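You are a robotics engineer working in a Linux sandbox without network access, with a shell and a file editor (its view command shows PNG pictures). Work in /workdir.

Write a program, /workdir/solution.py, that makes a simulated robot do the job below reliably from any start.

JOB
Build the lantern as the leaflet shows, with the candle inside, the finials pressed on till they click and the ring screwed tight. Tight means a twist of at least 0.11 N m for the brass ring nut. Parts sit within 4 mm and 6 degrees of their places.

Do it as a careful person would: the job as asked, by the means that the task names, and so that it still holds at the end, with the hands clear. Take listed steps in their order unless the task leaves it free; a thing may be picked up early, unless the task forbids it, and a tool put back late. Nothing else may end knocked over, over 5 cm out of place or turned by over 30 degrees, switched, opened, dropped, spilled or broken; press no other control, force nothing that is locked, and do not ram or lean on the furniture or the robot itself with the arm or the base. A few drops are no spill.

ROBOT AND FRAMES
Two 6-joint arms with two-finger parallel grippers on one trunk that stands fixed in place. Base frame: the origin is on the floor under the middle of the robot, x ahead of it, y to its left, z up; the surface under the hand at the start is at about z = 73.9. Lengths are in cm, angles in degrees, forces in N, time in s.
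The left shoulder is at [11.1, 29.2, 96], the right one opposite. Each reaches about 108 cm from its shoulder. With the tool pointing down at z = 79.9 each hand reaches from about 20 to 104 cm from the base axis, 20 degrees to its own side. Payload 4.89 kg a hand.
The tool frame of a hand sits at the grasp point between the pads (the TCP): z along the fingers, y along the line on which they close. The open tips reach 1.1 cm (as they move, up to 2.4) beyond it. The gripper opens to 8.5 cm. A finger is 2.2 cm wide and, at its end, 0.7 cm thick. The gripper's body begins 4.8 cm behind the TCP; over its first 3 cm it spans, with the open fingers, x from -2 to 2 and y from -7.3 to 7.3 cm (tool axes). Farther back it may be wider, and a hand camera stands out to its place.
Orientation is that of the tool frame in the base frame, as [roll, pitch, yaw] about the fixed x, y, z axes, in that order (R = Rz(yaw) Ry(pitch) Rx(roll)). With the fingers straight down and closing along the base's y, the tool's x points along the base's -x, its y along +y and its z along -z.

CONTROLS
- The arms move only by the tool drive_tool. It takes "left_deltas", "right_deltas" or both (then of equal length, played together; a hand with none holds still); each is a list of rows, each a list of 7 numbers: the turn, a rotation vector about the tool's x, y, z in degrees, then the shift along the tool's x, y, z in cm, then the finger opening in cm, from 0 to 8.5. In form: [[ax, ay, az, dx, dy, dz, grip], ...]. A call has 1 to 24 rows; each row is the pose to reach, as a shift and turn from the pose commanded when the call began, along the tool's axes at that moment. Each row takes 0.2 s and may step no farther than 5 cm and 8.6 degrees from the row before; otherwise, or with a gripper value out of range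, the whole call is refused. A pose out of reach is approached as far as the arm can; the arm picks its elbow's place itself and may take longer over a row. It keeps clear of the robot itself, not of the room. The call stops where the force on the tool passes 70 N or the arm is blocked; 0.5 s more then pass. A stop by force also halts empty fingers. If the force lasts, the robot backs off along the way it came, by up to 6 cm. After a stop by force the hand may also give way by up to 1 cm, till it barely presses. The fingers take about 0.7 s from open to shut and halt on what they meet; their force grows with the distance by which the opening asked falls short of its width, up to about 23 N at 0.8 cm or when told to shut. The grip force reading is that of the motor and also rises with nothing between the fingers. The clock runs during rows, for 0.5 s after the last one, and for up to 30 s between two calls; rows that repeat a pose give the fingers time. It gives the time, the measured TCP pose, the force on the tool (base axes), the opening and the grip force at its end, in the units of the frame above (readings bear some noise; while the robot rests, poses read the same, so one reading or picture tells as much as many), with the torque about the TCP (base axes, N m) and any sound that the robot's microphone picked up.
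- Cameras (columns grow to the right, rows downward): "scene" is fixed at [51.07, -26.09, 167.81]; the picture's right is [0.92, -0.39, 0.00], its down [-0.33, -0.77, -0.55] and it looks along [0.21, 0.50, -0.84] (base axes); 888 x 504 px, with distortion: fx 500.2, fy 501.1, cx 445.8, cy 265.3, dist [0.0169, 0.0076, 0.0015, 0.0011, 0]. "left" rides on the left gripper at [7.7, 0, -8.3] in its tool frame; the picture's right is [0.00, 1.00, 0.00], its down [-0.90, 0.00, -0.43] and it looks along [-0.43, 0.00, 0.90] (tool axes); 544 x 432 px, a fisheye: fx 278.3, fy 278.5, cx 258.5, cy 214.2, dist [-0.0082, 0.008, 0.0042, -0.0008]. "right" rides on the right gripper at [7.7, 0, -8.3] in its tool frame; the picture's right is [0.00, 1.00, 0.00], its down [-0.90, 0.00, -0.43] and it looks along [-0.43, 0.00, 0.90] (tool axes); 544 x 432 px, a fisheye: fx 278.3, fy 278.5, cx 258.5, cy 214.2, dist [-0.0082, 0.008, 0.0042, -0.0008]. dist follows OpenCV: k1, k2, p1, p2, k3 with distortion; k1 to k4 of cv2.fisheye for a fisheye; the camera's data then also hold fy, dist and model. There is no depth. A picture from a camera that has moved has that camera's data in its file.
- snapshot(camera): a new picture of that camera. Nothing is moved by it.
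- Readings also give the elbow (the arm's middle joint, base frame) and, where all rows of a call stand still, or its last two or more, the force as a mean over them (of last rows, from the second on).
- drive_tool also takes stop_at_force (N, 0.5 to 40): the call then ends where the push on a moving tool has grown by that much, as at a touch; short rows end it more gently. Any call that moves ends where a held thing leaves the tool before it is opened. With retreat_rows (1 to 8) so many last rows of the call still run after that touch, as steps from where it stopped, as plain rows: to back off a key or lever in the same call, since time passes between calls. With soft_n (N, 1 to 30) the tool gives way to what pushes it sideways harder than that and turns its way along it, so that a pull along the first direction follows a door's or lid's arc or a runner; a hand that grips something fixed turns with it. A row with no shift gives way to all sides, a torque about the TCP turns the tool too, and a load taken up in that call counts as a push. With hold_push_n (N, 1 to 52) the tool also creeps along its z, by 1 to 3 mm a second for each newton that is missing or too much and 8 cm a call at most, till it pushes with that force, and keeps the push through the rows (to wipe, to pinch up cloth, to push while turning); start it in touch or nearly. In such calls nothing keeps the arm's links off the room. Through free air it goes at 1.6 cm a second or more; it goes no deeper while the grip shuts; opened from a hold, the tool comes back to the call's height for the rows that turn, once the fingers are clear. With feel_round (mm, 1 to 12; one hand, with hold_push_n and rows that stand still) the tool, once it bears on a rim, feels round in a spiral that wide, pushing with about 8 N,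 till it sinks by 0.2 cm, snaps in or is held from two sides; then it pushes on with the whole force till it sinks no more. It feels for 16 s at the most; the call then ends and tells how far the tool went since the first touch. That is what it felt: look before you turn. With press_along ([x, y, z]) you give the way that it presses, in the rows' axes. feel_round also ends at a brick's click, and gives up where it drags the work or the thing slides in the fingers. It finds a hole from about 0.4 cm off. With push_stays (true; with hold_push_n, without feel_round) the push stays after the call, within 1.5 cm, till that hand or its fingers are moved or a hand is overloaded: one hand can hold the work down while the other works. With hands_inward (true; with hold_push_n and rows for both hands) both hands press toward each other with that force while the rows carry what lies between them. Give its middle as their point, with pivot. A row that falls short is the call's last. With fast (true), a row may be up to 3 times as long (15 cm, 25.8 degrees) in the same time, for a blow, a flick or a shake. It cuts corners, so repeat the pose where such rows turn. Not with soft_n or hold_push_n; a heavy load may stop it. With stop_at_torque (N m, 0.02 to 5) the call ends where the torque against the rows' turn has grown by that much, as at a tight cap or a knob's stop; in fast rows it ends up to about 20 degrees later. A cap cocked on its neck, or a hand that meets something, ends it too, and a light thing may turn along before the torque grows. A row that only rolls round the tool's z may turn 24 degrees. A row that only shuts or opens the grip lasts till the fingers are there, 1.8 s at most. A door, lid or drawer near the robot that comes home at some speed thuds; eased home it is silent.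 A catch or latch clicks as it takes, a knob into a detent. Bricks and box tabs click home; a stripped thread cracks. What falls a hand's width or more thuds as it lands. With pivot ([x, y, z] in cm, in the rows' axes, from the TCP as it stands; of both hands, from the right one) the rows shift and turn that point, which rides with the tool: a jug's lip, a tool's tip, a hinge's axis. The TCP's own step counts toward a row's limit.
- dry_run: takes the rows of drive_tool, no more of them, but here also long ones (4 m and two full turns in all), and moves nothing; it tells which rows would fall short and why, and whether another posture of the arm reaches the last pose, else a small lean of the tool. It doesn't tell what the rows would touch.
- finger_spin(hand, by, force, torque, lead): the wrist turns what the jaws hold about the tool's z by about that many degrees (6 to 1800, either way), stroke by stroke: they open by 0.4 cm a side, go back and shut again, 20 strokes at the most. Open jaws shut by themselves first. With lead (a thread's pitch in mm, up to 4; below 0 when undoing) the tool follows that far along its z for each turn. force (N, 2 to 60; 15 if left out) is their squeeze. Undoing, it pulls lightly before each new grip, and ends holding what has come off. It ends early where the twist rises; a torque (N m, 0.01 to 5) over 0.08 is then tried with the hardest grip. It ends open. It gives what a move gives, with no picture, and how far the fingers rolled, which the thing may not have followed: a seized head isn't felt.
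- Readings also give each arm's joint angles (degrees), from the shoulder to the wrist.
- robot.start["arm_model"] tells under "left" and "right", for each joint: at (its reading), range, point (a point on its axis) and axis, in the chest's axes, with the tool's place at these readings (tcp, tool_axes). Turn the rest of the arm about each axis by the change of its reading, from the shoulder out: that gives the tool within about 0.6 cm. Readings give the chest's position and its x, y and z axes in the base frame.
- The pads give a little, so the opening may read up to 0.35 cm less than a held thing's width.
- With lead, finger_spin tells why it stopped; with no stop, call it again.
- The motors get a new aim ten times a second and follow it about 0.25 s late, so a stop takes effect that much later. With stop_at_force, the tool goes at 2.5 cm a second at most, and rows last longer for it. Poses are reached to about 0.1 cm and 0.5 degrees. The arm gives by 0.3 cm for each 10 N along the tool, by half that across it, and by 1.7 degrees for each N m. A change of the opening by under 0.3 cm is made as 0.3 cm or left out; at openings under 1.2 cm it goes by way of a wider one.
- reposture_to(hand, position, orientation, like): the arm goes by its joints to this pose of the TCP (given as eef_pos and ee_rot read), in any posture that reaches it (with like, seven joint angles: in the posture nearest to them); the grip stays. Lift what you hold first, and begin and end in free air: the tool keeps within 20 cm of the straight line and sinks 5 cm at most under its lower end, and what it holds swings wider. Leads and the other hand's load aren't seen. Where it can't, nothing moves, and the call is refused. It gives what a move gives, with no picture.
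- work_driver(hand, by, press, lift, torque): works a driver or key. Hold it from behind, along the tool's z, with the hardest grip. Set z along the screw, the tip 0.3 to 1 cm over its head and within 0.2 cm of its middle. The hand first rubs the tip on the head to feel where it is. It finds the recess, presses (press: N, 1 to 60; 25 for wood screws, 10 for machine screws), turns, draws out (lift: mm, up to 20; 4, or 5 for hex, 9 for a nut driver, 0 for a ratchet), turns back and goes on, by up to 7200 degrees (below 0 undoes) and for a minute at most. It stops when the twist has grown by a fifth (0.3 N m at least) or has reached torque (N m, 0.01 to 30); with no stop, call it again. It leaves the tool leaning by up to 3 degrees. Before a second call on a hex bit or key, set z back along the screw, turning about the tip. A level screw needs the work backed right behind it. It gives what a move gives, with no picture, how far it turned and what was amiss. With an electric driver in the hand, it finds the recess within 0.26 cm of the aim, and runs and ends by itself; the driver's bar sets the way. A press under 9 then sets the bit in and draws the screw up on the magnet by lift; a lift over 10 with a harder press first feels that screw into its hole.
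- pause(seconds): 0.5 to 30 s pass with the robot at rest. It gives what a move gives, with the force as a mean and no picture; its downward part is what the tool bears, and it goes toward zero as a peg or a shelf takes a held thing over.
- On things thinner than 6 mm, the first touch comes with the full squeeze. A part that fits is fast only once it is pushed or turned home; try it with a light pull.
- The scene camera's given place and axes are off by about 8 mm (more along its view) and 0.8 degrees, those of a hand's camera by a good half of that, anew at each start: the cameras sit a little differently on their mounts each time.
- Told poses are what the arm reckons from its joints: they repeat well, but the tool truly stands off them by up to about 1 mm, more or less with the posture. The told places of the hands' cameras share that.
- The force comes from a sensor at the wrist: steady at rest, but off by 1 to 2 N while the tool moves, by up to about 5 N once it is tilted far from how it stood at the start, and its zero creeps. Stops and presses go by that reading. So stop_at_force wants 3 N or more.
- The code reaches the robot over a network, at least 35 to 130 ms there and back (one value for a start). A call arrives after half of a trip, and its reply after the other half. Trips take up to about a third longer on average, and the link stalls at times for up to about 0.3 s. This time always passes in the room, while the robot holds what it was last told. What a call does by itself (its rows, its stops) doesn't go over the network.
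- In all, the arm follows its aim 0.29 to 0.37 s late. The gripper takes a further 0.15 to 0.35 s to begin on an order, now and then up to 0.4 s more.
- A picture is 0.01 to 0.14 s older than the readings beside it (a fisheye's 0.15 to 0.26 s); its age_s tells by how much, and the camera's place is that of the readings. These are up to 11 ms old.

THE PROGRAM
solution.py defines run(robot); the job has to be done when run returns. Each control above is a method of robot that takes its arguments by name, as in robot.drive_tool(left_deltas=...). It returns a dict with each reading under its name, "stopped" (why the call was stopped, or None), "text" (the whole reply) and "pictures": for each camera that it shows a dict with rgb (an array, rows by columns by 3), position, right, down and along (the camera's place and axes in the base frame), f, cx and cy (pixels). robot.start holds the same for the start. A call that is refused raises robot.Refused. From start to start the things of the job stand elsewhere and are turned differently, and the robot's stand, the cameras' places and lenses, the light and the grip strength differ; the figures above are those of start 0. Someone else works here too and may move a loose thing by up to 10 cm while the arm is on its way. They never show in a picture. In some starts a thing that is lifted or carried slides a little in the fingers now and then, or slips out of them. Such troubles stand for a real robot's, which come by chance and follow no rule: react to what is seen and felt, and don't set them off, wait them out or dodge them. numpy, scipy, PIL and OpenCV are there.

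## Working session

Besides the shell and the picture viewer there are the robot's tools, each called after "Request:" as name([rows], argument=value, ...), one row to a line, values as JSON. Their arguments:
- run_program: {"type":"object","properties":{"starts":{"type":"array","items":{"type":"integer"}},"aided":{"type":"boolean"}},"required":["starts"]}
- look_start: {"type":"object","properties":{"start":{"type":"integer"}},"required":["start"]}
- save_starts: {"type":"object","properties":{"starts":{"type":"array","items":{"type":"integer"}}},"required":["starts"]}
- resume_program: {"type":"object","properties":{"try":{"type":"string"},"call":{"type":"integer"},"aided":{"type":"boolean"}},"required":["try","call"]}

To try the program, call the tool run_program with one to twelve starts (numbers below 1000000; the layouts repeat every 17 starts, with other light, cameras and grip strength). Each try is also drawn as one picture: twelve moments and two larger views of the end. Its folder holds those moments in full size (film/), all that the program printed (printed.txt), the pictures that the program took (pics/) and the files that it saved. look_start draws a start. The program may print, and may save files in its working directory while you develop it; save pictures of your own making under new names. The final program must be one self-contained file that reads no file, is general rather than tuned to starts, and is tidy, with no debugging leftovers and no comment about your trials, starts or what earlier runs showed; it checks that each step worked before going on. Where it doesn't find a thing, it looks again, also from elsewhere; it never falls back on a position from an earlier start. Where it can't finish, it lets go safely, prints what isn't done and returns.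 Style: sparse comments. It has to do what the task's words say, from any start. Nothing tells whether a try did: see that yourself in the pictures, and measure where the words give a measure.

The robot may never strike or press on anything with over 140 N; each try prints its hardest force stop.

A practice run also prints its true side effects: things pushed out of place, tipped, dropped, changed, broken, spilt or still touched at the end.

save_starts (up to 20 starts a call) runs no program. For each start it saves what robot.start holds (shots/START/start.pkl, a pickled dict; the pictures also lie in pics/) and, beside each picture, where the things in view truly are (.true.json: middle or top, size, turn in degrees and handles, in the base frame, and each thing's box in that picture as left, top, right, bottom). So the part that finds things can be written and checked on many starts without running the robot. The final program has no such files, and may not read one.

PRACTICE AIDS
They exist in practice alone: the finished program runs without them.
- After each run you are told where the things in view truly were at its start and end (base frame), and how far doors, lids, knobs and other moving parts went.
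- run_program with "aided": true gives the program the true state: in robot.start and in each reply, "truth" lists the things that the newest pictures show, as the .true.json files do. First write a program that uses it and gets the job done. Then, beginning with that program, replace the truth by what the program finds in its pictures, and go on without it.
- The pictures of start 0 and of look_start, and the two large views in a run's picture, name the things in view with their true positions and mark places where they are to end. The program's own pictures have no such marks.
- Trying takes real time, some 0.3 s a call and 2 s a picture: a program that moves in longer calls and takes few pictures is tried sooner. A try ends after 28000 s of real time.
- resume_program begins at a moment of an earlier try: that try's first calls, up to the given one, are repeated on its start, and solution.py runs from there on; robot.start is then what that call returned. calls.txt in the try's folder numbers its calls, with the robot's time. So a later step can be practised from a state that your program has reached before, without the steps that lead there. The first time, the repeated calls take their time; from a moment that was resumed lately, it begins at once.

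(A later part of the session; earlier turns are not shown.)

```bash
cd /workdir && cat src/d_vision.py src/e_chart.py
```

```text
# ---------------------------------------------------------------- seeing

TABLE_HEIGHT = 74.0


class Mount:
    """How a camera truly sits against its told place, and the table's tint in it."""

    def __init__(self):
        self.pose, self.tint = np.eye(4), None


class View:
    def __init__(self, picture, mount, tool=None, opening=WIDE_OPEN):
        self.picture, self.mount, self.tool, self.opening = picture, mount, tool, opening
        u, _, vt = np.linalg.svd(np.c_[picture["right"], picture["down"], picture["along"]])
        self.told = shift(*picture["position"])
        self.told[:3, :3] = u @ vt
        light = cv2.GaussianBlur((picture["rgb"] / np.float32(255)) ** 2.2, (0, 0), 0.6)
        red, blue = light[..., 0], light[..., 2]
        bluish = (blue > 1.13 * red) & (blue > 0.05)
        if mount.tint is None and bluish.mean() > 0.03:
            mount.tint = np.median(light[bluish] / blue[bluish, None], axis=0)
        self.balanced = light / (np.float32([0.6, 0.75, 1]) if mount.tint is None else mount.tint)
        bare = abs(np.log((self.balanced[..., 0] + 0.006) / (blue + 0.002))) < 0.4
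        self.bare = ndimage.binary_dilation(ndimage.binary_opening(bare)).astype(np.uint8)

    @property
    def pose(self):
        return self.told @ self.mount.pose

    @property
    def eye(self):
        return self.pose[:3, 3]

    def project(self, points):
        picture, local = self.picture, apply(inv(self.pose), points)
        k, flat, depth = picture.get("dist", np.zeros(5)), local[..., :2], local[..., 2:]
        if picture.get("model") == "fisheye":
            t = np.arctan2(norm(flat)[..., None], depth)
            s = np.minimum(t * t, 3.0)
            flat = unit(flat) * t * (1 + s * (k[0] + s * (k[1] + s * (k[2] + s * k[3]))))
        else:
            flat = flat / np.maximum(depth, 0.1)
            s = np.minimum(norm(flat)[..., None] ** 2, 3.0)
            skew = np.array([k[3], k[2]])
            flat = flat * (1 + s * (k[0] + s * (k[1] + s * k[4])) + 2 * (flat @ skew)[..., None]) + s * skew
        return flat * [picture["f"], picture.get("fy", picture["f"])] + [picture["cx"], picture["cy"]]

    def open_area(self):
        """Pixels that show neither the picture's rim nor the robot."""
        area = np.zeros(self.bare.shape, np.uint8)
        area[5:-5, 5:-5] = 1
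        if self.tool is not None:
            rows, columns = np.indices(area.shape)
            area[np.hypot(columns - self.picture["cx"], rows - self.picture["cy"]) > 1.1 * self.picture["f"]] = 0
            for solid in fingers(*[round(self.opening, 1)] * 2).solids:
                self.blank(area, apply(self.tool, solid.corners))
        return area

    def blank(self, area, corners):
        hull = cv2.convexHull(self.project((corners[:, None] + corners) / 2).reshape(-1, 2).astype(np.int32))
        cv2.fillConvexPoly(area, hull, 0)
        cv2.polylines(area, [hull], True, 0, 8)

    def shows(self, pixels):
        return sample(self.open_area, pixels, cv2.INTER_NEAREST) > 0

    def on_table(self, pixels):
        return sample(self.bare, pixels, cv2.INTER_NEAREST) > 0

    def silhouette(self, things):
        mask = np.zeros_like(self.bare)
        for thing in things:
            mask |= paint(mask.shape, thing.kind, lambda corners: self.project(apply(thing.pose, corners)))
        return mask


def paint(size, kind, project):
    mask, through = np.zeros(size, np.uint8), kind.shape.cuts if kind in (FRAME, PANEL) else []
    for piece in kind.shape.solids + through:
        hull = cv2.convexHull((project(piece.corners) * 16).astype(np.int32))
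        cv2.fillConvexPoly(mask, hull, int(piece not in through), shift=4)
    return mask


def sample(image, pixels, how=cv2.INTER_LINEAR):
    flat = pixels.reshape(-1, 2).astype(np.float32)
    rows = np.pad(flat, ((0, 256 - len(flat) % 256), (0, 0))).reshape(-1, 256, 2)
    values = cv2.remap(image, rows, None, how, borderMode=cv2.BORDER_REPLICATE).reshape(-1, *image.shape[2:])
    return values[:len(flat)].reshape(pixels.shape[:-1] + image.shape[2:])


class Table:
    """The blue top. Its x runs away from the robot, and walls stand at its far side and its left end."""

    def __init__(self, views, height):
        cells = np.dstack([*np.mgrid[10:170:0.5, -150:150:0.5], np.full((320, 600), height)])
        votes = 0
        for view in views:
            pixels = view.project(cells)
            steep = angle(view.eye - cells, UP) < 68
            votes = votes + view.shows(pixels) * steep * np.where(view.on_table(pixels), 3, -1)
        labels, count = ndimage.label(ndimage.binary_closing(ndimage.binary_opening(votes > 0, iterations=3),
                                                             iterations=5))
        if not count:
            raise Failed("the table is not in sight")
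        top = ndimage.binary_fill_holes(labels == 1 + np.bincount(labels.ravel())[1:].argmax())
        rim = cells[top & ~ndimage.binary_erosion(top)]

        def straightness(yaw):
            x, y, _ = apply(turn(z=-yaw), rim).T
            return sum((np.bincount((v - v.min()).astype(int)) ** 2).sum() for v in (x, y))

        way = turn(z=max(np.arange(-45, 45, 0.25), key=straightness))
        way = max(way @ QUARTERS, key=lambda T: np.ptp(rim @ T[:3, 1]) + rim.mean(0) @ T[:3, 0])
        low, high = np.percentile(apply(inv(way), rim), (3, 97), axis=0)
        self.pose, self.half = way @ shift(*(low + high) / 2), (high - low)[:2] / 2

    @property
    def height(self):
        return self.pose[2, 3]

    def boxes(self, pad=0.0):
        x, y = self.half
        clouds = [block(x + 2, y + 2, (-70, 0)), block((x, x + 50), 200, 150), block(200, (y, y + 50), 150)]
        return Boxes.around(clouds, (pad, 0, 0)).at(self.pose)

    def grid(self, step):
        x, y = self.half
        return np.array([self.pose @ shift(a, b) for a in np.arange(-x, x, step) for b in np.arange(-y, y, step)])

    def inset(self, points):
        """How far points lie inside the table's edges."""
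        return (self.half - abs(apply(inv(self.pose), points)[..., :2])).min(-1)


class Edges:
    """The edges of a thing that should show in a view, and where the picture has them."""

    def __init__(self, view, thing, others=(), silhouette=None):
        self.view, self.thing, self.silhouette = view, thing, silhouette
        points, steps = thing.kind.shape.outline(apply(inv(thing.pose), view.eye))
        world = apply(thing.pose, points)
        use = np.flatnonzero(view.shows(view.project(world)))
        for other in others:
            if other is not thing:
                use = use[~other.hides(view.eye, world[use])]
        self.points, self.steps = points[use], steps[use]

    def search(self, reach):
        view, pose = self.view, self.thing.pose
        self.world = apply(pose, self.points)
        self.pixels = view.project(self.world)
        along = (view.project(apply(pose, self.points + self.steps / 100)) - self.pixels) * 100
        self.across, self.length = unit(along)[:, ::-1] * [1, -1], np.minimum(norm(along) / 3, 1)
        offsets = np.arange(-reach - 1, reach + 1.1, 0.5)
        probes = self.pixels[:, None] + self.across[:, None] * offsets[:, None]
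        profile = np.maximum(sample(view.balanced, probes, cv2.INTER_CUBIC), 0)
        change = profile[:, 2:] - profile[:, :-2]
        slope = norm(change * [0.6, 0.8, 1]) * 116 / (profile.mean((1, 2))[:, None] + 0.003) ** 0.545
        if self.silhouette is not None:
            outer = sample(self.silhouette, self.pixels + 3 * self.across, cv2.INTER_NEAREST) == 0
            bare = ndimage.gaussian_filter1d(view.on_table(probes) * 100.0, 2)
            slope = (bare[:, 2:] - bare[:, :-2]) * outer[:, None]
        elif self.thing.kind in ROUND:
            # Shading and shadows mislead on round things; their hue against the table does not.
            hue = ndimage.gaussian_filter1d(np.log(profile + 0.003) @ [-0.5, -0.5, 1], 1)
            backed = view.on_table(self.pixels + self.across * (reach + 2))
            slope[backed] = 150 * (hue[:, 2:] - hue[:, :-2])[backed] - 6
        middle = slope[:, 1:-1]
        peaks = (middle >= slope[:, 2:]) & (middle > slope[:, :-2]) & (middle > 6)
        merit = np.sqrt(peaks * abs(middle)) * np.exp(-(offsets[2:-2] / reach) ** 2)
        best = merit.argmax(1)
        before, peak, after = (slope[np.arange(len(best)), best + k] for k in range(3))
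        self.miss = offsets[best + 2] + np.clip(0.25 * (before - after) / np.minimum(before - 2 * peak + after, -1e-6), -1, 1)
        self.weight = self.length * peaks.any(1) * np.minimum(peak / 25, 1) ** 2
        return self

    def rates(self, frame):
        """Pixels across the edges for each cm and degree that the thing moves in a frame."""
        probes = self.view.project(self.world[:, None] + np.eye(3) / 1000) - self.pixels[:, None]
        slope = (probes * self.across[:, None]).sum(-1) * 1000
        return np.c_[slope @ frame[:3, :3], np.radians(np.cross(self.world - frame[:3, 3], slope)) @ frame[:3, :3]]


class Play:
    """Things, or a camera's mount, that may shift and turn together in a frame, by about these cm and degrees."""

    def __init__(self, movers, spread, frame=None):
        self.movers, self.spread, self.total = movers, np.array(spread) + 1e-4, np.zeros(6)
        self.frame = shift(*movers[0].centre) if frame is None else frame

    def rates(self, edges):
        if edges.view.mount in self.movers:
            return -edges.rates(edges.view.pose)
        return edges.rates(self.frame) if edges.thing in self.movers else np.zeros((len(edges.points), 6))

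    def move(self, step):
        self.total += step
        for mover in self.movers:
            mover.pose = self.frame @ shift(*step[:3]) @ turn(*step[3:]) @ inv(self.frame) @ mover.pose


def sliding(*things):
    return Play(things, [1, 1, 0, 0, 0, 20])


def fit(views, things, plays, others=(), reaches=(5, 3, 2, 2), rough=False):
    """Moves what has play till the things' edges lie on those in the pictures; gives how well each thing's do.

    A rough fit goes by the outlines against the table alone."""
    prior = np.hstack([play.spread for play in plays]) ** -2.0
    for count, reach in enumerate(reaches):
        if count % 2 == 0:
            masks = [view.silhouette({*things, *others}) if rough else None for view in views]
            found = [Edges(view, thing, others, mask) for view, mask in zip(views, masks) for thing in things]
        found = [edges.search(reach) for edges in found if len(edges.points) > 5]
        if not found:
            break
        rates = np.vstack([np.hstack([play.rates(edges) for play in plays]) for edges in found])
        miss, weight = np.hstack([e.miss for e in found]), np.hstack([e.weight for e in found])
        total, step = np.hstack([play.total for play in plays]), np.zeros(len(prior))
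        for scale in reach * np.array([0.6, 0.45, 0.35, 0.3, 0.25, 0.25]):
            trusted = rates.T * (weight / (1 + ((miss - rates @ step) / scale) ** 2) ** 2)
            step = np.linalg.solve(trusted @ rates + np.diag(prior), trusted @ miss - prior * total)
        for play, part in zip(plays, step.reshape(-1, 6)):
            play.move(part)
    return [support([edges for edges in found if edges.thing is thing]) for thing in things]


def support(found):
    """The share of the expected edges that is there."""
    found = [edges.search(2) for edges in found if len(edges.points) > 5]
    return sum(e.length @ ((e.weight > 0) & (abs(e.miss) < 1.2)) for e in found) / (sum(e.length.sum() for e in found) + 1)


class Spot:
    """The best views of a place, to try guesses at what stands there."""

    def __init__(self, views, place, others):
        def worth(view):
            hidden = any(other.hides(view.eye, place[None])[0] for other in others)
            return norm(view.eye - place) + angle(view.eye - place, UP) / 2 + 100 * hidden

        self.views = sorted((view for view in views if view.shows(view.project(place))), key=worth)[:6]
        self.others, self.free = list(others), [view.open_area & ~view.silhouette(others) for view in self.views]

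    def shows_gone(self, thing):
        """Whether the table shows where the thing should be."""
        drawn = [cv2.erode(view.silhouette([thing]), None) & view.open_area for view in self.views]
        return sum((mask & view.bare).sum() for mask, view in zip(drawn, self.views)) > 0.15 * sum(map(np.sum, drawn)) + 10

    def rate(self, thing, play, reaches=(6, 4, 3, 2, 2)):
        """Fits a guess and tells how well its edges and its silhouette suit."""
        edges, = fit(self.views, [thing], [play], self.others, reaches)
        return 0 if self.shows_gone(thing) else 0.7 * edges + 0.3 * self.judge(thing)

    def identify(self, chart, window, kinds):
        """The likeliest thing that rests in a window of the chart, and how well it suits."""
        found = [(0, None)]
        for kind in kinds:
            for rest in range(len(kind.rests)):
                if guesses := chart.guesses(kind, rest, window)[:6]:
                    thing = max(guesses, key=self.judge)
                    fit(self.views, [thing], [sliding(thing)], self.others, (5, 3), rough=True)
                    found.append((self.judge(thing) - 0.05 * (rest != (kind in (FINIAL, RING))), thing))
        return max(found, key=lambda pair: pair[0])

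    def judge(self, thing):
        """How well its silhouette covers what is not table there, less for a wrong hue."""
        both, either, colours = 0, 1, [np.ones((1, 3))]
        for view, free in zip(self.views, self.free):
            drawn, rim = view.silhouette([thing]), 2 * int(view.picture["f"] / norm(view.eye - thing.centre)) + 1
            seen = cv2.dilate(drawn, np.ones((rim, rim), np.uint8)) & free & ~view.bare
            both += cv2.countNonZero(seen & drawn)
            either += cv2.countNonZero(seen | drawn & free) + 1
            colours.append(view.balanced[cv2.erode(seen & drawn, np.ones((2, 2), np.uint8)) > 0])
        colours = np.vstack(colours) + 0.002
        hue = np.median(np.log(colours[:, :2] / colours[:, 1:]), axis=0)
        return both / either - 0.4 * max(norm(hue - HUES[thing.kind.colour]) - 0.2, 0)


class Chart:
    """The table from above: where no view sees the blue top."""
    CELL = 0.25

    def __init__(self, views, table, known=()):
        self.table, (x, y) = table, table.half
        cells = np.dstack(np.mgrid[-x:x:self.CELL, -y:y:self.CELL])
        self.points = apply(table.pose, np.pad(cells, ((0, 0), (0, 0), (0, 1))))
        seen = covered = np.zeros(cells.shape[:2])
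        for view in views:
            pixels = view.project(self.points + 0.7 * UP)
            free = view.open_area & ~cv2.dilate(view.silhouette(known), np.ones((7, 7), np.uint8))
            weight = sample(free, pixels, cv2.INTER_NEAREST) * np.clip((60 - angle(view.eye - self.points, UP)) / 15, 0, 1)
            seen, covered = seen + weight, covered + weight * ~view.on_table(pixels)
        self.covered = ((covered / (seen + 0.02)) ** 3 * (table.inset(self.points) > 0.6)).astype(np.float32)
        self.unseen = seen < 0.5
        for thing in known:
            self.explain(thing)

    @staticmethod
    @functools.cache
    def stencils(kind, rest):
        shape, pose = kind.shape, kind.rests[rest]
        half = int((shape.radius + 1.5) / Chart.CELL)
        cells = np.dstack([*np.mgrid[-half:half + 1, -half:half + 1] * Chart.CELL, np.zeros((2 * half + 1,) * 2)])
        yaws = np.arange(0, 360 if rest else 360 / len(kind.twins), 3.0 if shape.radius > 6 else 15.0)
        out = []
        for T in turns(2, yaws) @ shift(*-apply(pose, shape.centre)[:2]) @ pose:
            mask = paint(cells.shape[:2], kind, lambda corners: apply(T, corners)[:, 1::-1] / Chart.CELL + half)
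            band = abs(ndimage.distance_transform_edt(1 - mask) - 2.5) < 2
            if kind is LEAFLET:
                mask, band = (part * (apply(inv(T), cells)[..., 0] < 6) for part in (mask, band))
            if kind is not LEAFLET or T[0, 0] > 0.7:
                out.append((T, (mask / mask.sum() - band / band.sum()).astype(np.float32)))
        return out

    def guesses(self, kind, rest=0, window=np.s_[:, :]):
        """For each turn the place where such a thing fits best, the best of them first."""
        found = []
        for T, stencil in self.stencils(kind, rest):
            merit = cv2.filter2D(self.covered[window], -1, stencil, borderType=cv2.BORDER_CONSTANT)
            at = np.unravel_index(merit.argmax(), merit.shape)
            found.append((merit[at], Thing(kind, placed(self.table.pose, self.points[window][at]) @ T)))
        return [thing for merit, thing in sorted(found, key=lambda pair: -pair[0]) if merit > 0.3]

    def explain(self, thing):
        if thing.kind is LEAFLET:
            x, y, _ = np.moveaxis(apply(inv(thing.pose), self.points), -1, 0)
            under = (x > -0.7) & (abs(y) < 21.7 + 0.05 * x)
        else:
            T = shift(*self.table.half) @ inv(self.table.pose) @ thing.pose
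            mask = paint(self.covered.shape, thing.kind, lambda corners: apply(T, corners)[:, 1::-1] / self.CELL)
            under = ndimage.binary_dilation(mask, iterations=2)
        self.covered[under] = self.unseen[under] = 0

    def patches(self):
        """Windows round what is still unexplained, with their middles, the largest first."""
        labels, count = ndimage.label(ndimage.gaussian_filter(self.covered, 2) > 0.3)
        sizes = ndimage.sum(self.covered, labels, range(1, count + 1)) * self.CELL ** 2
        windows = ndimage.find_objects(labels)
        return [(tuple(slice(max(s.start - 10, 0), s.stop + 10) for s in windows[k]), self.points[labels == k + 1].mean(0))
                for k in np.argsort(-sizes) if sizes[k] > 1.2]

    def blind_spots(self):
        labels, count = ndimage.label(ndimage.binary_opening(self.unseen, iterations=3))
        return [self.points[labels == k + 1].mean(0) for k in np.argsort(-np.bincount(labels.ravel())[1:])]


class Traces:
    """What the views show of a missing thing, however it may lie."""
    CELL = 0.3

    def __init__(self, views, table, known, kind):
        self.views, self.table, self.known, self.kind, self.signs = views, table, known, kind, []
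        alike = [thing for thing in known if thing.kind.colour in (kind.colour, "oak") or thing.kind is LEAFLET]
        rim = np.vstack([np.linspace(a, b, 40) for a, b in itertools.pairwise(block(*table.half - 1, 0)[[0, 2, 6, 4, 0]])])
        for view in views:
            top = cv2.fillPoly(np.zeros_like(view.bare), [view.project(apply(table.pose, rim)).astype(np.int32)], 1)
            light = cv2.GaussianBlur(view.balanced, (0, 0), 1) + 0.002
            hued = norm(np.log(light[..., :2] / light[..., 1:]) - HUES[kind.colour]) < 0.3
            hued |= (view.picture["rgb"][..., 0] > 245) & (kind.colour != "dark")
            new, contrasting = (1 - cv2.dilate(view.silhouette(things), np.ones((5, 5))) for things in (known, alike))
            sign = np.where(view.bare, -2, top * np.maximum(0.7 * new, hued * contrasting)) * view.open_area
            self.signs.append(cv2.GaussianBlur(sign.astype(np.float32), (0, 0), 1))

    def at(self, points):
        return sum((sample(sign, view.project(points)) for sign, view in zip(self.signs, self.views)), 0 * points[..., 0])

    def places(self):
        points = self.table.grid(1.0)[:, None, :3, 3] + np.arange(0.6, 18)[:, None] * UP
        weight = self.at(points)
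        for _ in range(2):
            if weight.max() > 1.5:
                strong = points[weight > 0.7 * weight.max()][:2000]
                close = norm(strong[:, None] - strong) < self.kind.shape.radius
                place = strong[close[close.sum(1).argmax()]].mean(0)
                yield place
                weight[norm(points - place) < self.kind.shape.radius + 2] = 0

    def guesses(self, place):
        """Unlike poses about a place that cover the most traces, found by climbing from many random ones."""
        shape, chance = self.kind.shape, np.random.default_rng(0)
        ticks = np.arange(-1.5 * shape.radius - 2, 1.5 * shape.radius + 2, self.CELL)
        cells = place + np.stack(np.meshgrid(ticks, ticks, ticks, indexing="ij"), axis=-1)
        field, above = np.full(cells.shape[:3], -6.0), cells[..., 2] > self.table.height - 0.1
        field[above] = self.at(cells[above])
        for other in self.known:
            test = (field > -2) & (norm(cells - other.centre) < other.kind.shape.radius)
            field[test] -= 6 * (other.distance(cells[test]) < -0.1)
        body = chance.uniform(shape.corners.min(0), shape.corners.max(0), (3000, 3))
        body = np.vstack([body[shape.distance(body) < 0][:80], chance.permutation(shape.edge_samples[0])[:40]]) - shape.centre
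        count = 1500
        axes, middle = Rotation.random(count, chance).as_matrix(), place + chance.normal(0, shape.radius / 4, (count, 3))
        for size in shape.radius / 5 * 0.62 ** np.arange(6):
            smooth, merit = ndimage.gaussian_filter(field, size / self.CELL / 3), np.full(count, -np.inf)
            for _ in range(40):
                turned = Rotation.from_rotvec(chance.normal(0, size / shape.radius, (count, 3))).as_matrix() @ axes
                moved = middle + chance.normal(0, size / 2, (count, 3))
                index = ((body @ turned.transpose(0, 2, 1) + moved[:, None] - cells[0, 0, 0]) / self.CELL).round().astype(int)
                value = smooth.take(np.ravel_multi_index(index.T, smooth.shape, mode="clip")).mean(0)
                better = value > merit
                axes[better], middle[better], merit[better] = turned[better], moved[better], value[better]
            count = count * 2 // 3
            axes, middle = (values[np.argsort(-merit)[:count]] for values in (axes, middle))
        poses = np.tile(np.eye(4), (count, 1, 1))
        poses[:, :3, :3], poses[:, :3, 3] = axes, middle - axes @ shape.centre
        while len(poses):
            yield Thing(self.kind, poses[0])
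            distance, swing = gap(poses[:, None], poses[0] @ self.kind.twins)
            poses = poses[((distance > 1) | (swing > 20)).all(1)]


def groove_signs(views, post, others):
    """For each quarter turn of a post, how much darker than their flanks its grooves would be."""
    lines = [(0.85, 12.5)] * 6 + [(1.1, z) for z in np.arange(5, 12.1)]
    probes = np.array([[(x, y, z) for y in (-0.75, 0, 0.75)] for x, z in lines])
    faces = np.zeros(4)
    for view, (k, quarter) in itertools.product(views, enumerate(QUARTERS)):
        face = Thing(POST, post.pose @ quarter)
        points = apply(face.pose, probes).reshape(-1, 3)
        pixels = view.project(points)
        hidden = np.any([thing.hides(view.eye, points) for thing in [face, *others] if thing is not post], axis=0)
        light = np.log(sample(view.balanced, pixels)[:, 0] + 0.003).reshape(-1, 3)
        normals = np.where(probes[:, :1, 0] > 1, face.pose[:3, 0], face.pose[:3, 2])
        weight = np.clip((normals * unit(view.eye - points[1::3])).sum(1) * 3 - 0.3, 0, 1)
        weight *= (view.shows(pixels) & ~hidden).reshape(-1, 3).all(1) * np.minimum(norm(pixels[::3] - pixels[1::3]) / 9, 1) ** 2
        faces[k] += weight @ np.clip(light[:, ::2].mean(1) - light[:, 1] - 0.15, -0.15, 0.4)
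    return faces + np.roll(faces, -1)
```

```bash
cd /workdir && cat src/f_plan.py src/g_moves.py
```

```text
# ---------------------------------------------------------------- planning

LENS = np.array([7.7, 0.0, -8.3])
BERTH = 1.6


def leanings(tilts, around, yaws):
    """Tool orientations that lean from straight down."""
    ways = [(tilt, way) for tilt in tilts for way in (range(0, 360, around) if tilt else [0])]
    return np.vstack([turn(z=way) @ turn(y=tilt) @ turns(2, np.arange(0.0, 360, yaws) - way) @ DOWN
                      for tilt, way in ways])


LEANINGS = leanings((0, 15, 30, 45, 60), 30, 30)


def aimed(orientations, point, target):
    """The tool poses that bring a point of the tool to the target."""
    poses = orientations.copy()
    poses[..., :3, 3] = target - orientations[..., :3, :3] @ point
    return poses


def effort(a, b):
    """Roughly the seconds that a move between two postures takes."""
    return norm((a - b) / [16, 22, 36, 60, 38, 40])


class Space:
    """Where one hand may go."""

    def __init__(self, hand, table, clutter):
        self.hand, self.floor = hand, table.height + 0.06
        self.close = table.boxes(-1.0) + clutter.at(np.eye(4), 0.1)
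        self.wide = table.boxes(BERTH) + clutter.at(np.eye(4), BERTH)

    def room(self, q, carried, wide=False):
        """Clearance for a stack of postures; carried are the boxes of fingers and load in the tool's frame."""
        room, good = np.full(len(q), -9.0), np.flatnonzero(~np.isnan(q[:, 0]))
        for part in np.array_split(good, len(good) // 400 + 1) if len(good) else ():
            body, own = arm_boxes(self.hand, q[part])
            body = body + carried.at(tool_at(self.hand, q[part]))
            lowest = (body.poses[..., 2, 3] - (abs(body.poses[..., 2, :3]) * body.halves).sum(-1) - body.pads).min(1)
            clear = body.clearance(self.wide if wide else self.close, 1.0)
            room[part] = np.where(lowest > self.floor, np.minimum(own, clear), np.minimum(clear, -1))
        return room

    def best(self, q, cost, carried, wide=True):
        """Indices of the free postures, the cheapest first."""
        order = np.argsort(cost)[:np.isfinite(cost).sum()]
        for first in range(0, len(order), 60):
            part = order[first:first + 60]
            yield from part[self.room(q[part], carried, wide) >= 0]

    def raised(self, q):
        """Postures above this one, drawn toward the shoulder where the arm is too short."""
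        tool = tool_at(self.hand, q)
        inward = unit((MIRROR[self.hand][:3, :3] @ SHOULDER - tool[:3, 3]) * [1, 1, 0])
        yield q
        for height in (4, 9, 15, 22, 30):
            tries = joints_for(self.hand, np.array([shift(*UP * height + inward * d) @ tool for d in range(0, 24, 2)]))
            yield from tries[abs(tries[:, 5] - q[5]) < 60][:1]

    def route(self, start, goal, carried):
        ends = np.array([start, goal])
        tight, places = self.room(ends, carried, True), tool_at(self.hand, ends)[:, :3, 3]

        def free(a, b):
            q = np.linspace(a, b, 3 + int(14 * effort(a, b)))
            away = norm(tool_at(self.hand, q)[:, None, :3, 3] - places)
            return (self.room(q, carried, True) > np.minimum(tight + 0.15 * away, 0).min(1) - 0.3).all()

        nodes = [start, goal, *list(self.raised(start))[1:], *list(self.raised(goal))[1:]]
        chance, known = np.random.default_rng(0), {}
        for extra in (0, 8, 20, 40):
            for share in chance.random(extra):
                pan, *_, roll = start + share * (goal - start)
                nodes.append(np.array([pan, 15, 85, 110, 90, roll * 0.9]) + chance.uniform(-1, 1, 6) * [20, 25, 20, 30, 30, 15])
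            cost = effort(np.array(nodes)[:, None], np.array(nodes)) + 0.4
            while True:
                for (i, j), passable in known.items():
                    cost[i, j] = cost[j, i] = cost[i, j] * passable
                before = dijkstra(cost, indices=1, return_predecessors=True)[1]
                if before[0] < 0:
                    break
                path = [0]
                while path[-1] != 1:
                    path.append(before[path[-1]])
                legs = [leg for leg in zip(path, path[1:]) if leg not in known]
                if all(known.setdefault((i, j), free(nodes[i], nodes[j])) for i, j in legs):
                    return [nodes[i] for i in path]
        raise Failed(f"no free way for the {self.hand} arm")


class Hold:
    """Grips at one place of a part: tool poses in its frame, tilted about the line on which the fingers close.

    A pad entry tells where the place lies on the pads: off their middle, and behind their ends."""

    def __init__(self, kind, place, yaws, width, opening, tilts, pads, cost=0.0, seats=True):
        self.width, self.opening, self.seats = width, opening, seats
        self.boxes = fingers(width, opening).boxes
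        grips = list(itertools.product(yaws, tilts, pads + [(-off, depth) for off, depth in pads if off]))
        poses = np.array([place @ turn(z=yaw) @ DOWN @ turn(y=tilt) @ shift(off, 0, depth - fingertip(width))
                          for yaw, tilt, (off, depth) in grips])
        costs = np.array([cost + 0.4 / min(depth, 1.1 - abs(off)) + 0.2 / depth for _, _, (off, depth) in grips])
        palm = HAND_BODY + Boxes.around([block(2.0, 7.3, (-9.3, -4.8))], 0.3)
        free = palm.at(poses).clearance(kind.shape.boxes) > 0
        free &= [fingers(width + 0.7, opening).distance(apply(inv(T), kind.shape.corners)).min() > 0 for T in poses]
        self.poses, self.costs = poses[free], costs[free]


def fan(limit, step):
    return np.arange(-limit, limit + 1, step)


def lying(kind, height):
    """A level frame on the axis of a lying part, its y across it."""
    return placed(inv(kind.rests[1]) @ turn(z=90), UP * height)


HOLDS = {
    BASE: [Hold(BASE, shift(0, -3.96, 1.85), (0, 180), 4.5, 6.2, fan(30, 10), [(0, 0.6), (0.5, 0.4)])],
    CANDLE: [Hold(CANDLE, shift(z=2.8), [0], 3.8, 5.8, fan(75, 15), [(0, 1.1), (0.2, 0.7)])],
    POST: [Hold(POST, shift(z=11), (0, 90, 180, 270), 2.2, 3.8, fan(90, 10), [(0, 1.6), (0, 0.9), (0.4, 0.6)]),
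           *[Hold(POST, shift(z=z), (0, 90, 180, 270), 2.2, 3.8, fan(150, 15), [(0, 0.8)], 1, False) for z in (3, 7)]],
    PANEL: [Hold(PANEL, shift(z=8.9), [0], 0.6, 2.2, fan(40, 8), [(0, 1.5), (0, 0.8)]),
            *[Hold(PANEL, shift(2.4, 0, z), (0, 180), 0.6, 2.2, fan(180, 20), [(0, 0.8)], 1, False) for z in (1.5, 5.5, 9)],
            *[Hold(PANEL, shift(z=z), [90], 7.4, 8.5, fan(140, 10), [(0, 0.8), (0, 0.22), (0.9, 0.13)], 1, False)
              for z in (2, 4.5, 7, 9.5)]],
    FRAME: [Hold(FRAME, shift(0, 4.46, 0.5), (0, 180), 3.1, 5.0, fan(24, 8), [(0, 0.38), (0.4, 0.28), (0.7, 0.22)])],
    FINIAL: [Hold(FINIAL, shift(z=1.25), [0], 2.1, 3.4, fan(136, 8), [(0, 0.85), (0.3, 0.6), (0.33, 0.48)]),
             Hold(FINIAL, lying(FINIAL, 1.15), (-25, 25, 155, 205), 2.3, 3.6, fan(48, 12), [(0, 0.9), (0.6, 0.6)], 1, False),
             Hold(FINIAL, lying(FINIAL, 1.15), (-55, 55, 125, 235), 2.5, 3.8, fan(48, 12), [(0, 0.9), (0.6, 0.6)], 2, False)],
    ROOF: [Hold(ROOF, shift(z=4.4), [0], 2.4, 4.4, fan(30, 10), [(0, 0.7)]),
           Hold(ROOF, shift(z=4.4), [0], 2.4, 4.4, (-70, -55, 55, 70), [(0.5, 0.5)])],
    RING: [Hold(RING, shift(z=3.6), [0], 0.55, 3.0, [0], [(0, 1.6)]),
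           Hold(RING, lying(RING, 0.1), (0, 180), 2.3, 4.4, fan(45, 9), [(0, 0.9), (0, 0.42), (0.15, 0.55)], 0, False),
           Hold(RING, lying(RING, 0.1), (-25, 25, 155, 205), 2.3, 3.6, fan(45, 9), [(0.15, 0.55), (0.6, 0.7)], 2, False)],
}
LANTERN = Boxes.around([block(7.2, 7.2, (0, 2.4)), block(6, 6, (0, 17))])
HOVER = 5.0
STANDING_DROP = 1.4  # the fingers reach below the ring's foot while they stand it up
Move = collections.namedtuple("Move", "cost part hand hold grip twin goal seats")


def strain(q):
    """A cost for postures near the ends of the joints' ranges."""
    slack = np.minimum(q - JOINT_LOW, JOINT_HIGH - q) / [10, 10, 16, 15, 25, 15]
    return np.nan_to_num((np.maximum(1 - slack, 0) ** 2).sum(-1) * 2, nan=np.inf)


class Stop:
    """A pose of a part on its way, with the cost and the best twin for each grip of each hand there."""

    def __init__(self, spaces, kind, pose, seat=False):
        self.pose, self.lift = pose, kind.fit + 2.5 if seat else HOVER
        self.grips, costs, twins = [], [], []
        for space, hold in itertools.product(spaces, HOLDS[kind]):
            tools = pose @ kind.twins @ hold.poses[:, None]
            lean, skew = angle(tools[..., :3, 2], -UP), abs(tools[..., 2, 1])
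            cost = np.where((lean < 105) & (skew < 0.3) & (hold.seats or not seat), lean / 40 + 8 * skew, np.inf)
            if seat:
                cost += np.maximum(-tools[..., 2, 0], 0) ** 2 * 4
            for height in (0, self.lift, *np.arange(1.5, self.lift - 1, 2.5)):
                live = np.isfinite(cost)
                q = joints_for(space.hand, shift(z=height) @ tools[live])
                room = space.room(q, hold.boxes)
                cost[live] += np.where(room > (0 if seat else -0.5), (room < 0) * (2 - 10 * room), np.inf)
                if height in (0, self.lift):
                    cost[live] += strain(q) / 2 + np.maximum(1 - room, 0) ** 2
            self.grips += [(space.hand, hold, grip) for grip in hold.poses]
            costs.append(cost.min(1) + hold.costs / 2)
            twins.append(kind.twins[cost.argmin(1)])
        self.costs, self.twins = np.hstack(costs), np.vstack(twins)


class Bench:
    """What stands where on the table, and how to get a part from one place to another."""

    def __init__(self, table, things):
        self.table, self.things, self.built = table, things, []
        self.shunned = []

    def all(self, *kinds):
        return [thing for thing in self.things if thing.kind in kinds]

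    def loose(self, *kinds):
        return [thing for thing in self.all(*kinds) if thing not in self.built]

    @property
    def base(self):
        return self.all(BASE)[0]

    def missing(self):
        return [kind for kind in (BASE, *STEPS) if len(self.all(kind)) < max(len(kind.seats), 1)]

    def near(self, place, reach, but=None):
        return [thing for thing in self.things if thing is not but and thing.distance(place) < reach]

    def groups(self):
        """The base and the racks, each with what it holds."""
        racks = [[rack] + [part for part in self.loose(RACKS[rack.kind]) if gap(rack.pose @ rack.kind.seats, part.pose)[0].min() < 1]
                 for rack in self.all(*RACKS)]
        return [[self.base, *self.built], *racks]

    def free_slots(self, kind, but=None):
        slots = [rack.pose @ slot for rack in self.all(*RACKS) if RACKS[rack.kind] is kind for slot in rack.kind.seats]
        return [slot for slot in slots if all(gap(slot, part.pose)[0] > 2 for part in self.all(kind) if part is not but)]

    def clutter(self, *but):
        """The room that things take; before they are found, all the room that they might."""
        x, y = self.table.half
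        if len(self.things) <= len(but):
            return Boxes.around([block(x, y, (0, 17)), block((35 - x, x), y, (0, 27))]).at(self.table.pose)
        return functools.reduce(Boxes.__add__, [thing.boxes for thing in self.things if thing not in but])

    def seats(self, kind):
        """The empty seats for a kind, the farthest first."""
        empty = [seat for seat in kind.seats
                 if all(gap(self.base.pose @ seat, part.pose)[0] > 2 for part in self.built if part.kind is kind)]
        return sorted(empty, key=lambda seat: -(self.base.pose @ seat)[0, 3])

    def free_places(self, part, avoid=None):
        """Roomy places on the table within easy reach, the best first."""
        places, fixed = self.table.grid(2.0), self.clutter(part) + LANTERN.at(self.base.pose if avoid is None else avoid, 4)
        size = np.ptp(part.kind.shape.corners, axis=0).max() * 0.6
        room = Boxes.around([block(0, 0, (0, 20))], size).at(places).clearance(fixed, 12.0)
        inset, reach = self.table.inset(places[:, :3, 3]) - size, np.array([span(hand, places) for hand in HANDS])
        cost = 12 / np.maximum(room, 0.1) + 12 / np.clip(inset, 0.1, 12) + np.maximum(reach.min(0) - 78, 0) / 3
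        cost += Boxes.around([block(0, 0, (40, 40))]).at(places).clearance(self.table.boxes(), 35.0) / -6
        cost[(room < 1.5) | (inset < 2)] = np.inf
        for stretch in (np.maximum(reach.max(0) - 84, 0) / 3, gap(places, part.pose)[0] / 15) * 2:
            best = np.argmin(cost + stretch)
            if np.isfinite(cost[best]):
                yield places[best]
                cost[gap(places, places[best])[0] < 7] = np.inf

    def layovers(self, part):
        """Batches of poses in which a part can be put down to take it anew."""
        yield [slot @ T for slot in self.free_slots(part.kind, part) for T in (QUARTERS if part.kind is POST else AS_IS)]
        for place in self.free_places(part):
            yield resting(part, place)

    def plan(self, part, goals, seat=False, direct=False):
        """The first move on the cheapest way of a part to one of the goals."""
        spaces = [Space(hand, self.table, self.clutter(part)) for hand in HANDS]
        stops = [Stop(spaces, part.kind, part.pose)] + [Stop(spaces, part.kind, goal, seat) for goal in goals]
        extra = [sum(2.0 * (hand == move.hand and hold is move.hold and gap(grip, move.grip)[1] < 12)
                     for move in self.shunned) for hand, hold, grip in stops[0].grips]
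        for tried, batch in enumerate(itertools.chain([[]], [] if direct else self.layovers(part))):
            stops += [Stop(spaces, part.kind, pose) for pose in batch]
            costs = np.array([stop.costs for stop in stops])
            legs = costs[:, None] + costs + extra + 3
            total, before = dijkstra(legs.min(-1), indices=0, return_predecessors=True)
            end = 1 + total[1:len(goals) + 1].argmin()
            if total[end] < 11 + 4 * tried or np.isinf(costs[0].min() + costs[1:len(goals) + 1].min()):
                break
        cost = total[end]
        while before[end] > 0:
            end = before[end]
        way = legs[0, end].argmin()
        (hand, hold, grip), twin = stops[0].grips[way], stops[0].twins[way]
        return Move(cost, part, hand, hold, grip, twin, stops[end].pose @ stops[end].twins[way], seat and end <= len(goals))

    def next_move(self, kind):
        """The next move toward filling a seat of this kind."""
        for seat in self.seats(kind):
            goals = [shift(z=kind.proud) @ self.base.pose @ seat]
            for part in sorted(self.loose(kind), key=lambda part: self.plan(part, goals, True, direct=True).cost):
                if np.isfinite((move := self.plan(part, goals, True)).cost):
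                    return move
        raise Failed(f"no {kind.name} is found that can be brought to its place")

    def in_the_way(self, site):
        """Parts that could not be taken with the lantern at the site."""
        def shut_in(part):
            spaces = [Space(hand, self.table, LANTERN.at(site, 0.7)) for hand in HANDS]
            return (part.boxes.at(AS_IS).clearance(LANTERN.at(site)) < min(gap(site, self.base.pose)[0], 1.5)
                    or Stop(spaces, part.kind, part.pose).costs.min() > 3)

        return [part for part in self.loose(CANDLE, FRAME, FINIAL, ROOF, RING)
                if gap(site, part.pose)[0] < 24 and shut_in(part)]

    def next_clearing(self, site):
        """The next move toward having the base at the site with room around it, if any is left."""
        for part in self.in_the_way(site):
            return self.plan(part, [pose for place in self.free_places(part, site) for pose in resting(part, place)])
        if gap(site, self.base.pose)[0] > 1:
            return self.plan(self.base, [site])

    def rehearse(self, site):
        """The cost of the whole job with the base at the site."""
        twin, cost = Bench(self.table, [Thing(thing.kind, thing.pose) for thing in self.things]), 0
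        while cost < 60 and (move := twin.next_clearing(site)):
            cost, move.part.pose = cost + move.cost + 4, move.goal
        for kind in STEPS:
            for seat in twin.seats(kind)[:len(twin.loose(kind))]:
                goal, part = twin.base.pose @ seat, max(twin.loose(kind), key=lambda part: part.pose[0, 3])
                cost, part.pose = cost + min(twin.plan(part, [shift(z=kind.proud) @ goal], True).cost, 60), goal
                twin.built.append(part)
        return cost

    def best_site(self):
        sites = (self.table.grid(2.0)[:, None] @ turns(2, np.arange(0, 90, 22.5))).reshape(-1, 4, 4)
        corners = sites[:, None, :3, :3] @ block(7.2, 7.2, 0)[..., None] + sites[:, None, :3, 3:]
        sites = sites[self.table.inset(corners[..., 0]).min(1) > 3]
        cost = 30 / self.table.inset(sites[:, :3, 3])
        for kind, easy in ((PANEL, 80), (POST, 84)):
            for part in self.loose(kind):
                cost += (np.maximum(span(min(HANDS, key=lambda hand: span(hand, part.pose)), sites) - easy, 0) / 5) ** 2
        for thing in self.things:
            room = LANTERN.at(sites).clearance(thing.boxes, 8.0)
            if thing.kind in (LEAFLET, *RACKS):
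                cost += np.where(room > 2, 12 / np.maximum(room, 2), np.inf)
            elif thing.kind is not BASE:
                cost += 5 * (room < 1.5) + (8 - np.maximum(room, 0)) / 4
        trials = [self.base.pose]
        for _ in range(4):
            trials.append(sites[cost.argmin()])
            distance, swing = gap(sites, trials[-1])
            cost += 20 * np.exp(-(distance / 7) ** 2) * (abs(wrap(swing, 90)) < 30)
        return min(trials, key=self.rehearse)


def span(hand, poses):
    return norm((poses[..., :3, 3] - MIRROR[hand][:3, :3] @ SHOULDER)[..., :2])


def resting(part, place):
    """Poses of a part about a place on the table: standing, or lying if it does now."""
    kind, poses = part.kind, []
    for k, rest in enumerate(kind.rests):
        if (k or kind not in RACKS.values()) and (not k or (k == 1 or kind is POST) and part.pose[2, 2] < 0.8):
            yaws = np.arange(0, 360 if k else 360 / len(kind.twins), 45.0 if k or kind is RING else 30.0)
            poses += list(place @ turns(2, yaws) @ shift(*-apply(rest, kind.shape.centre)[:2], STANDING_DROP * (kind is RING and not k)) @ rest)
    return poses
```

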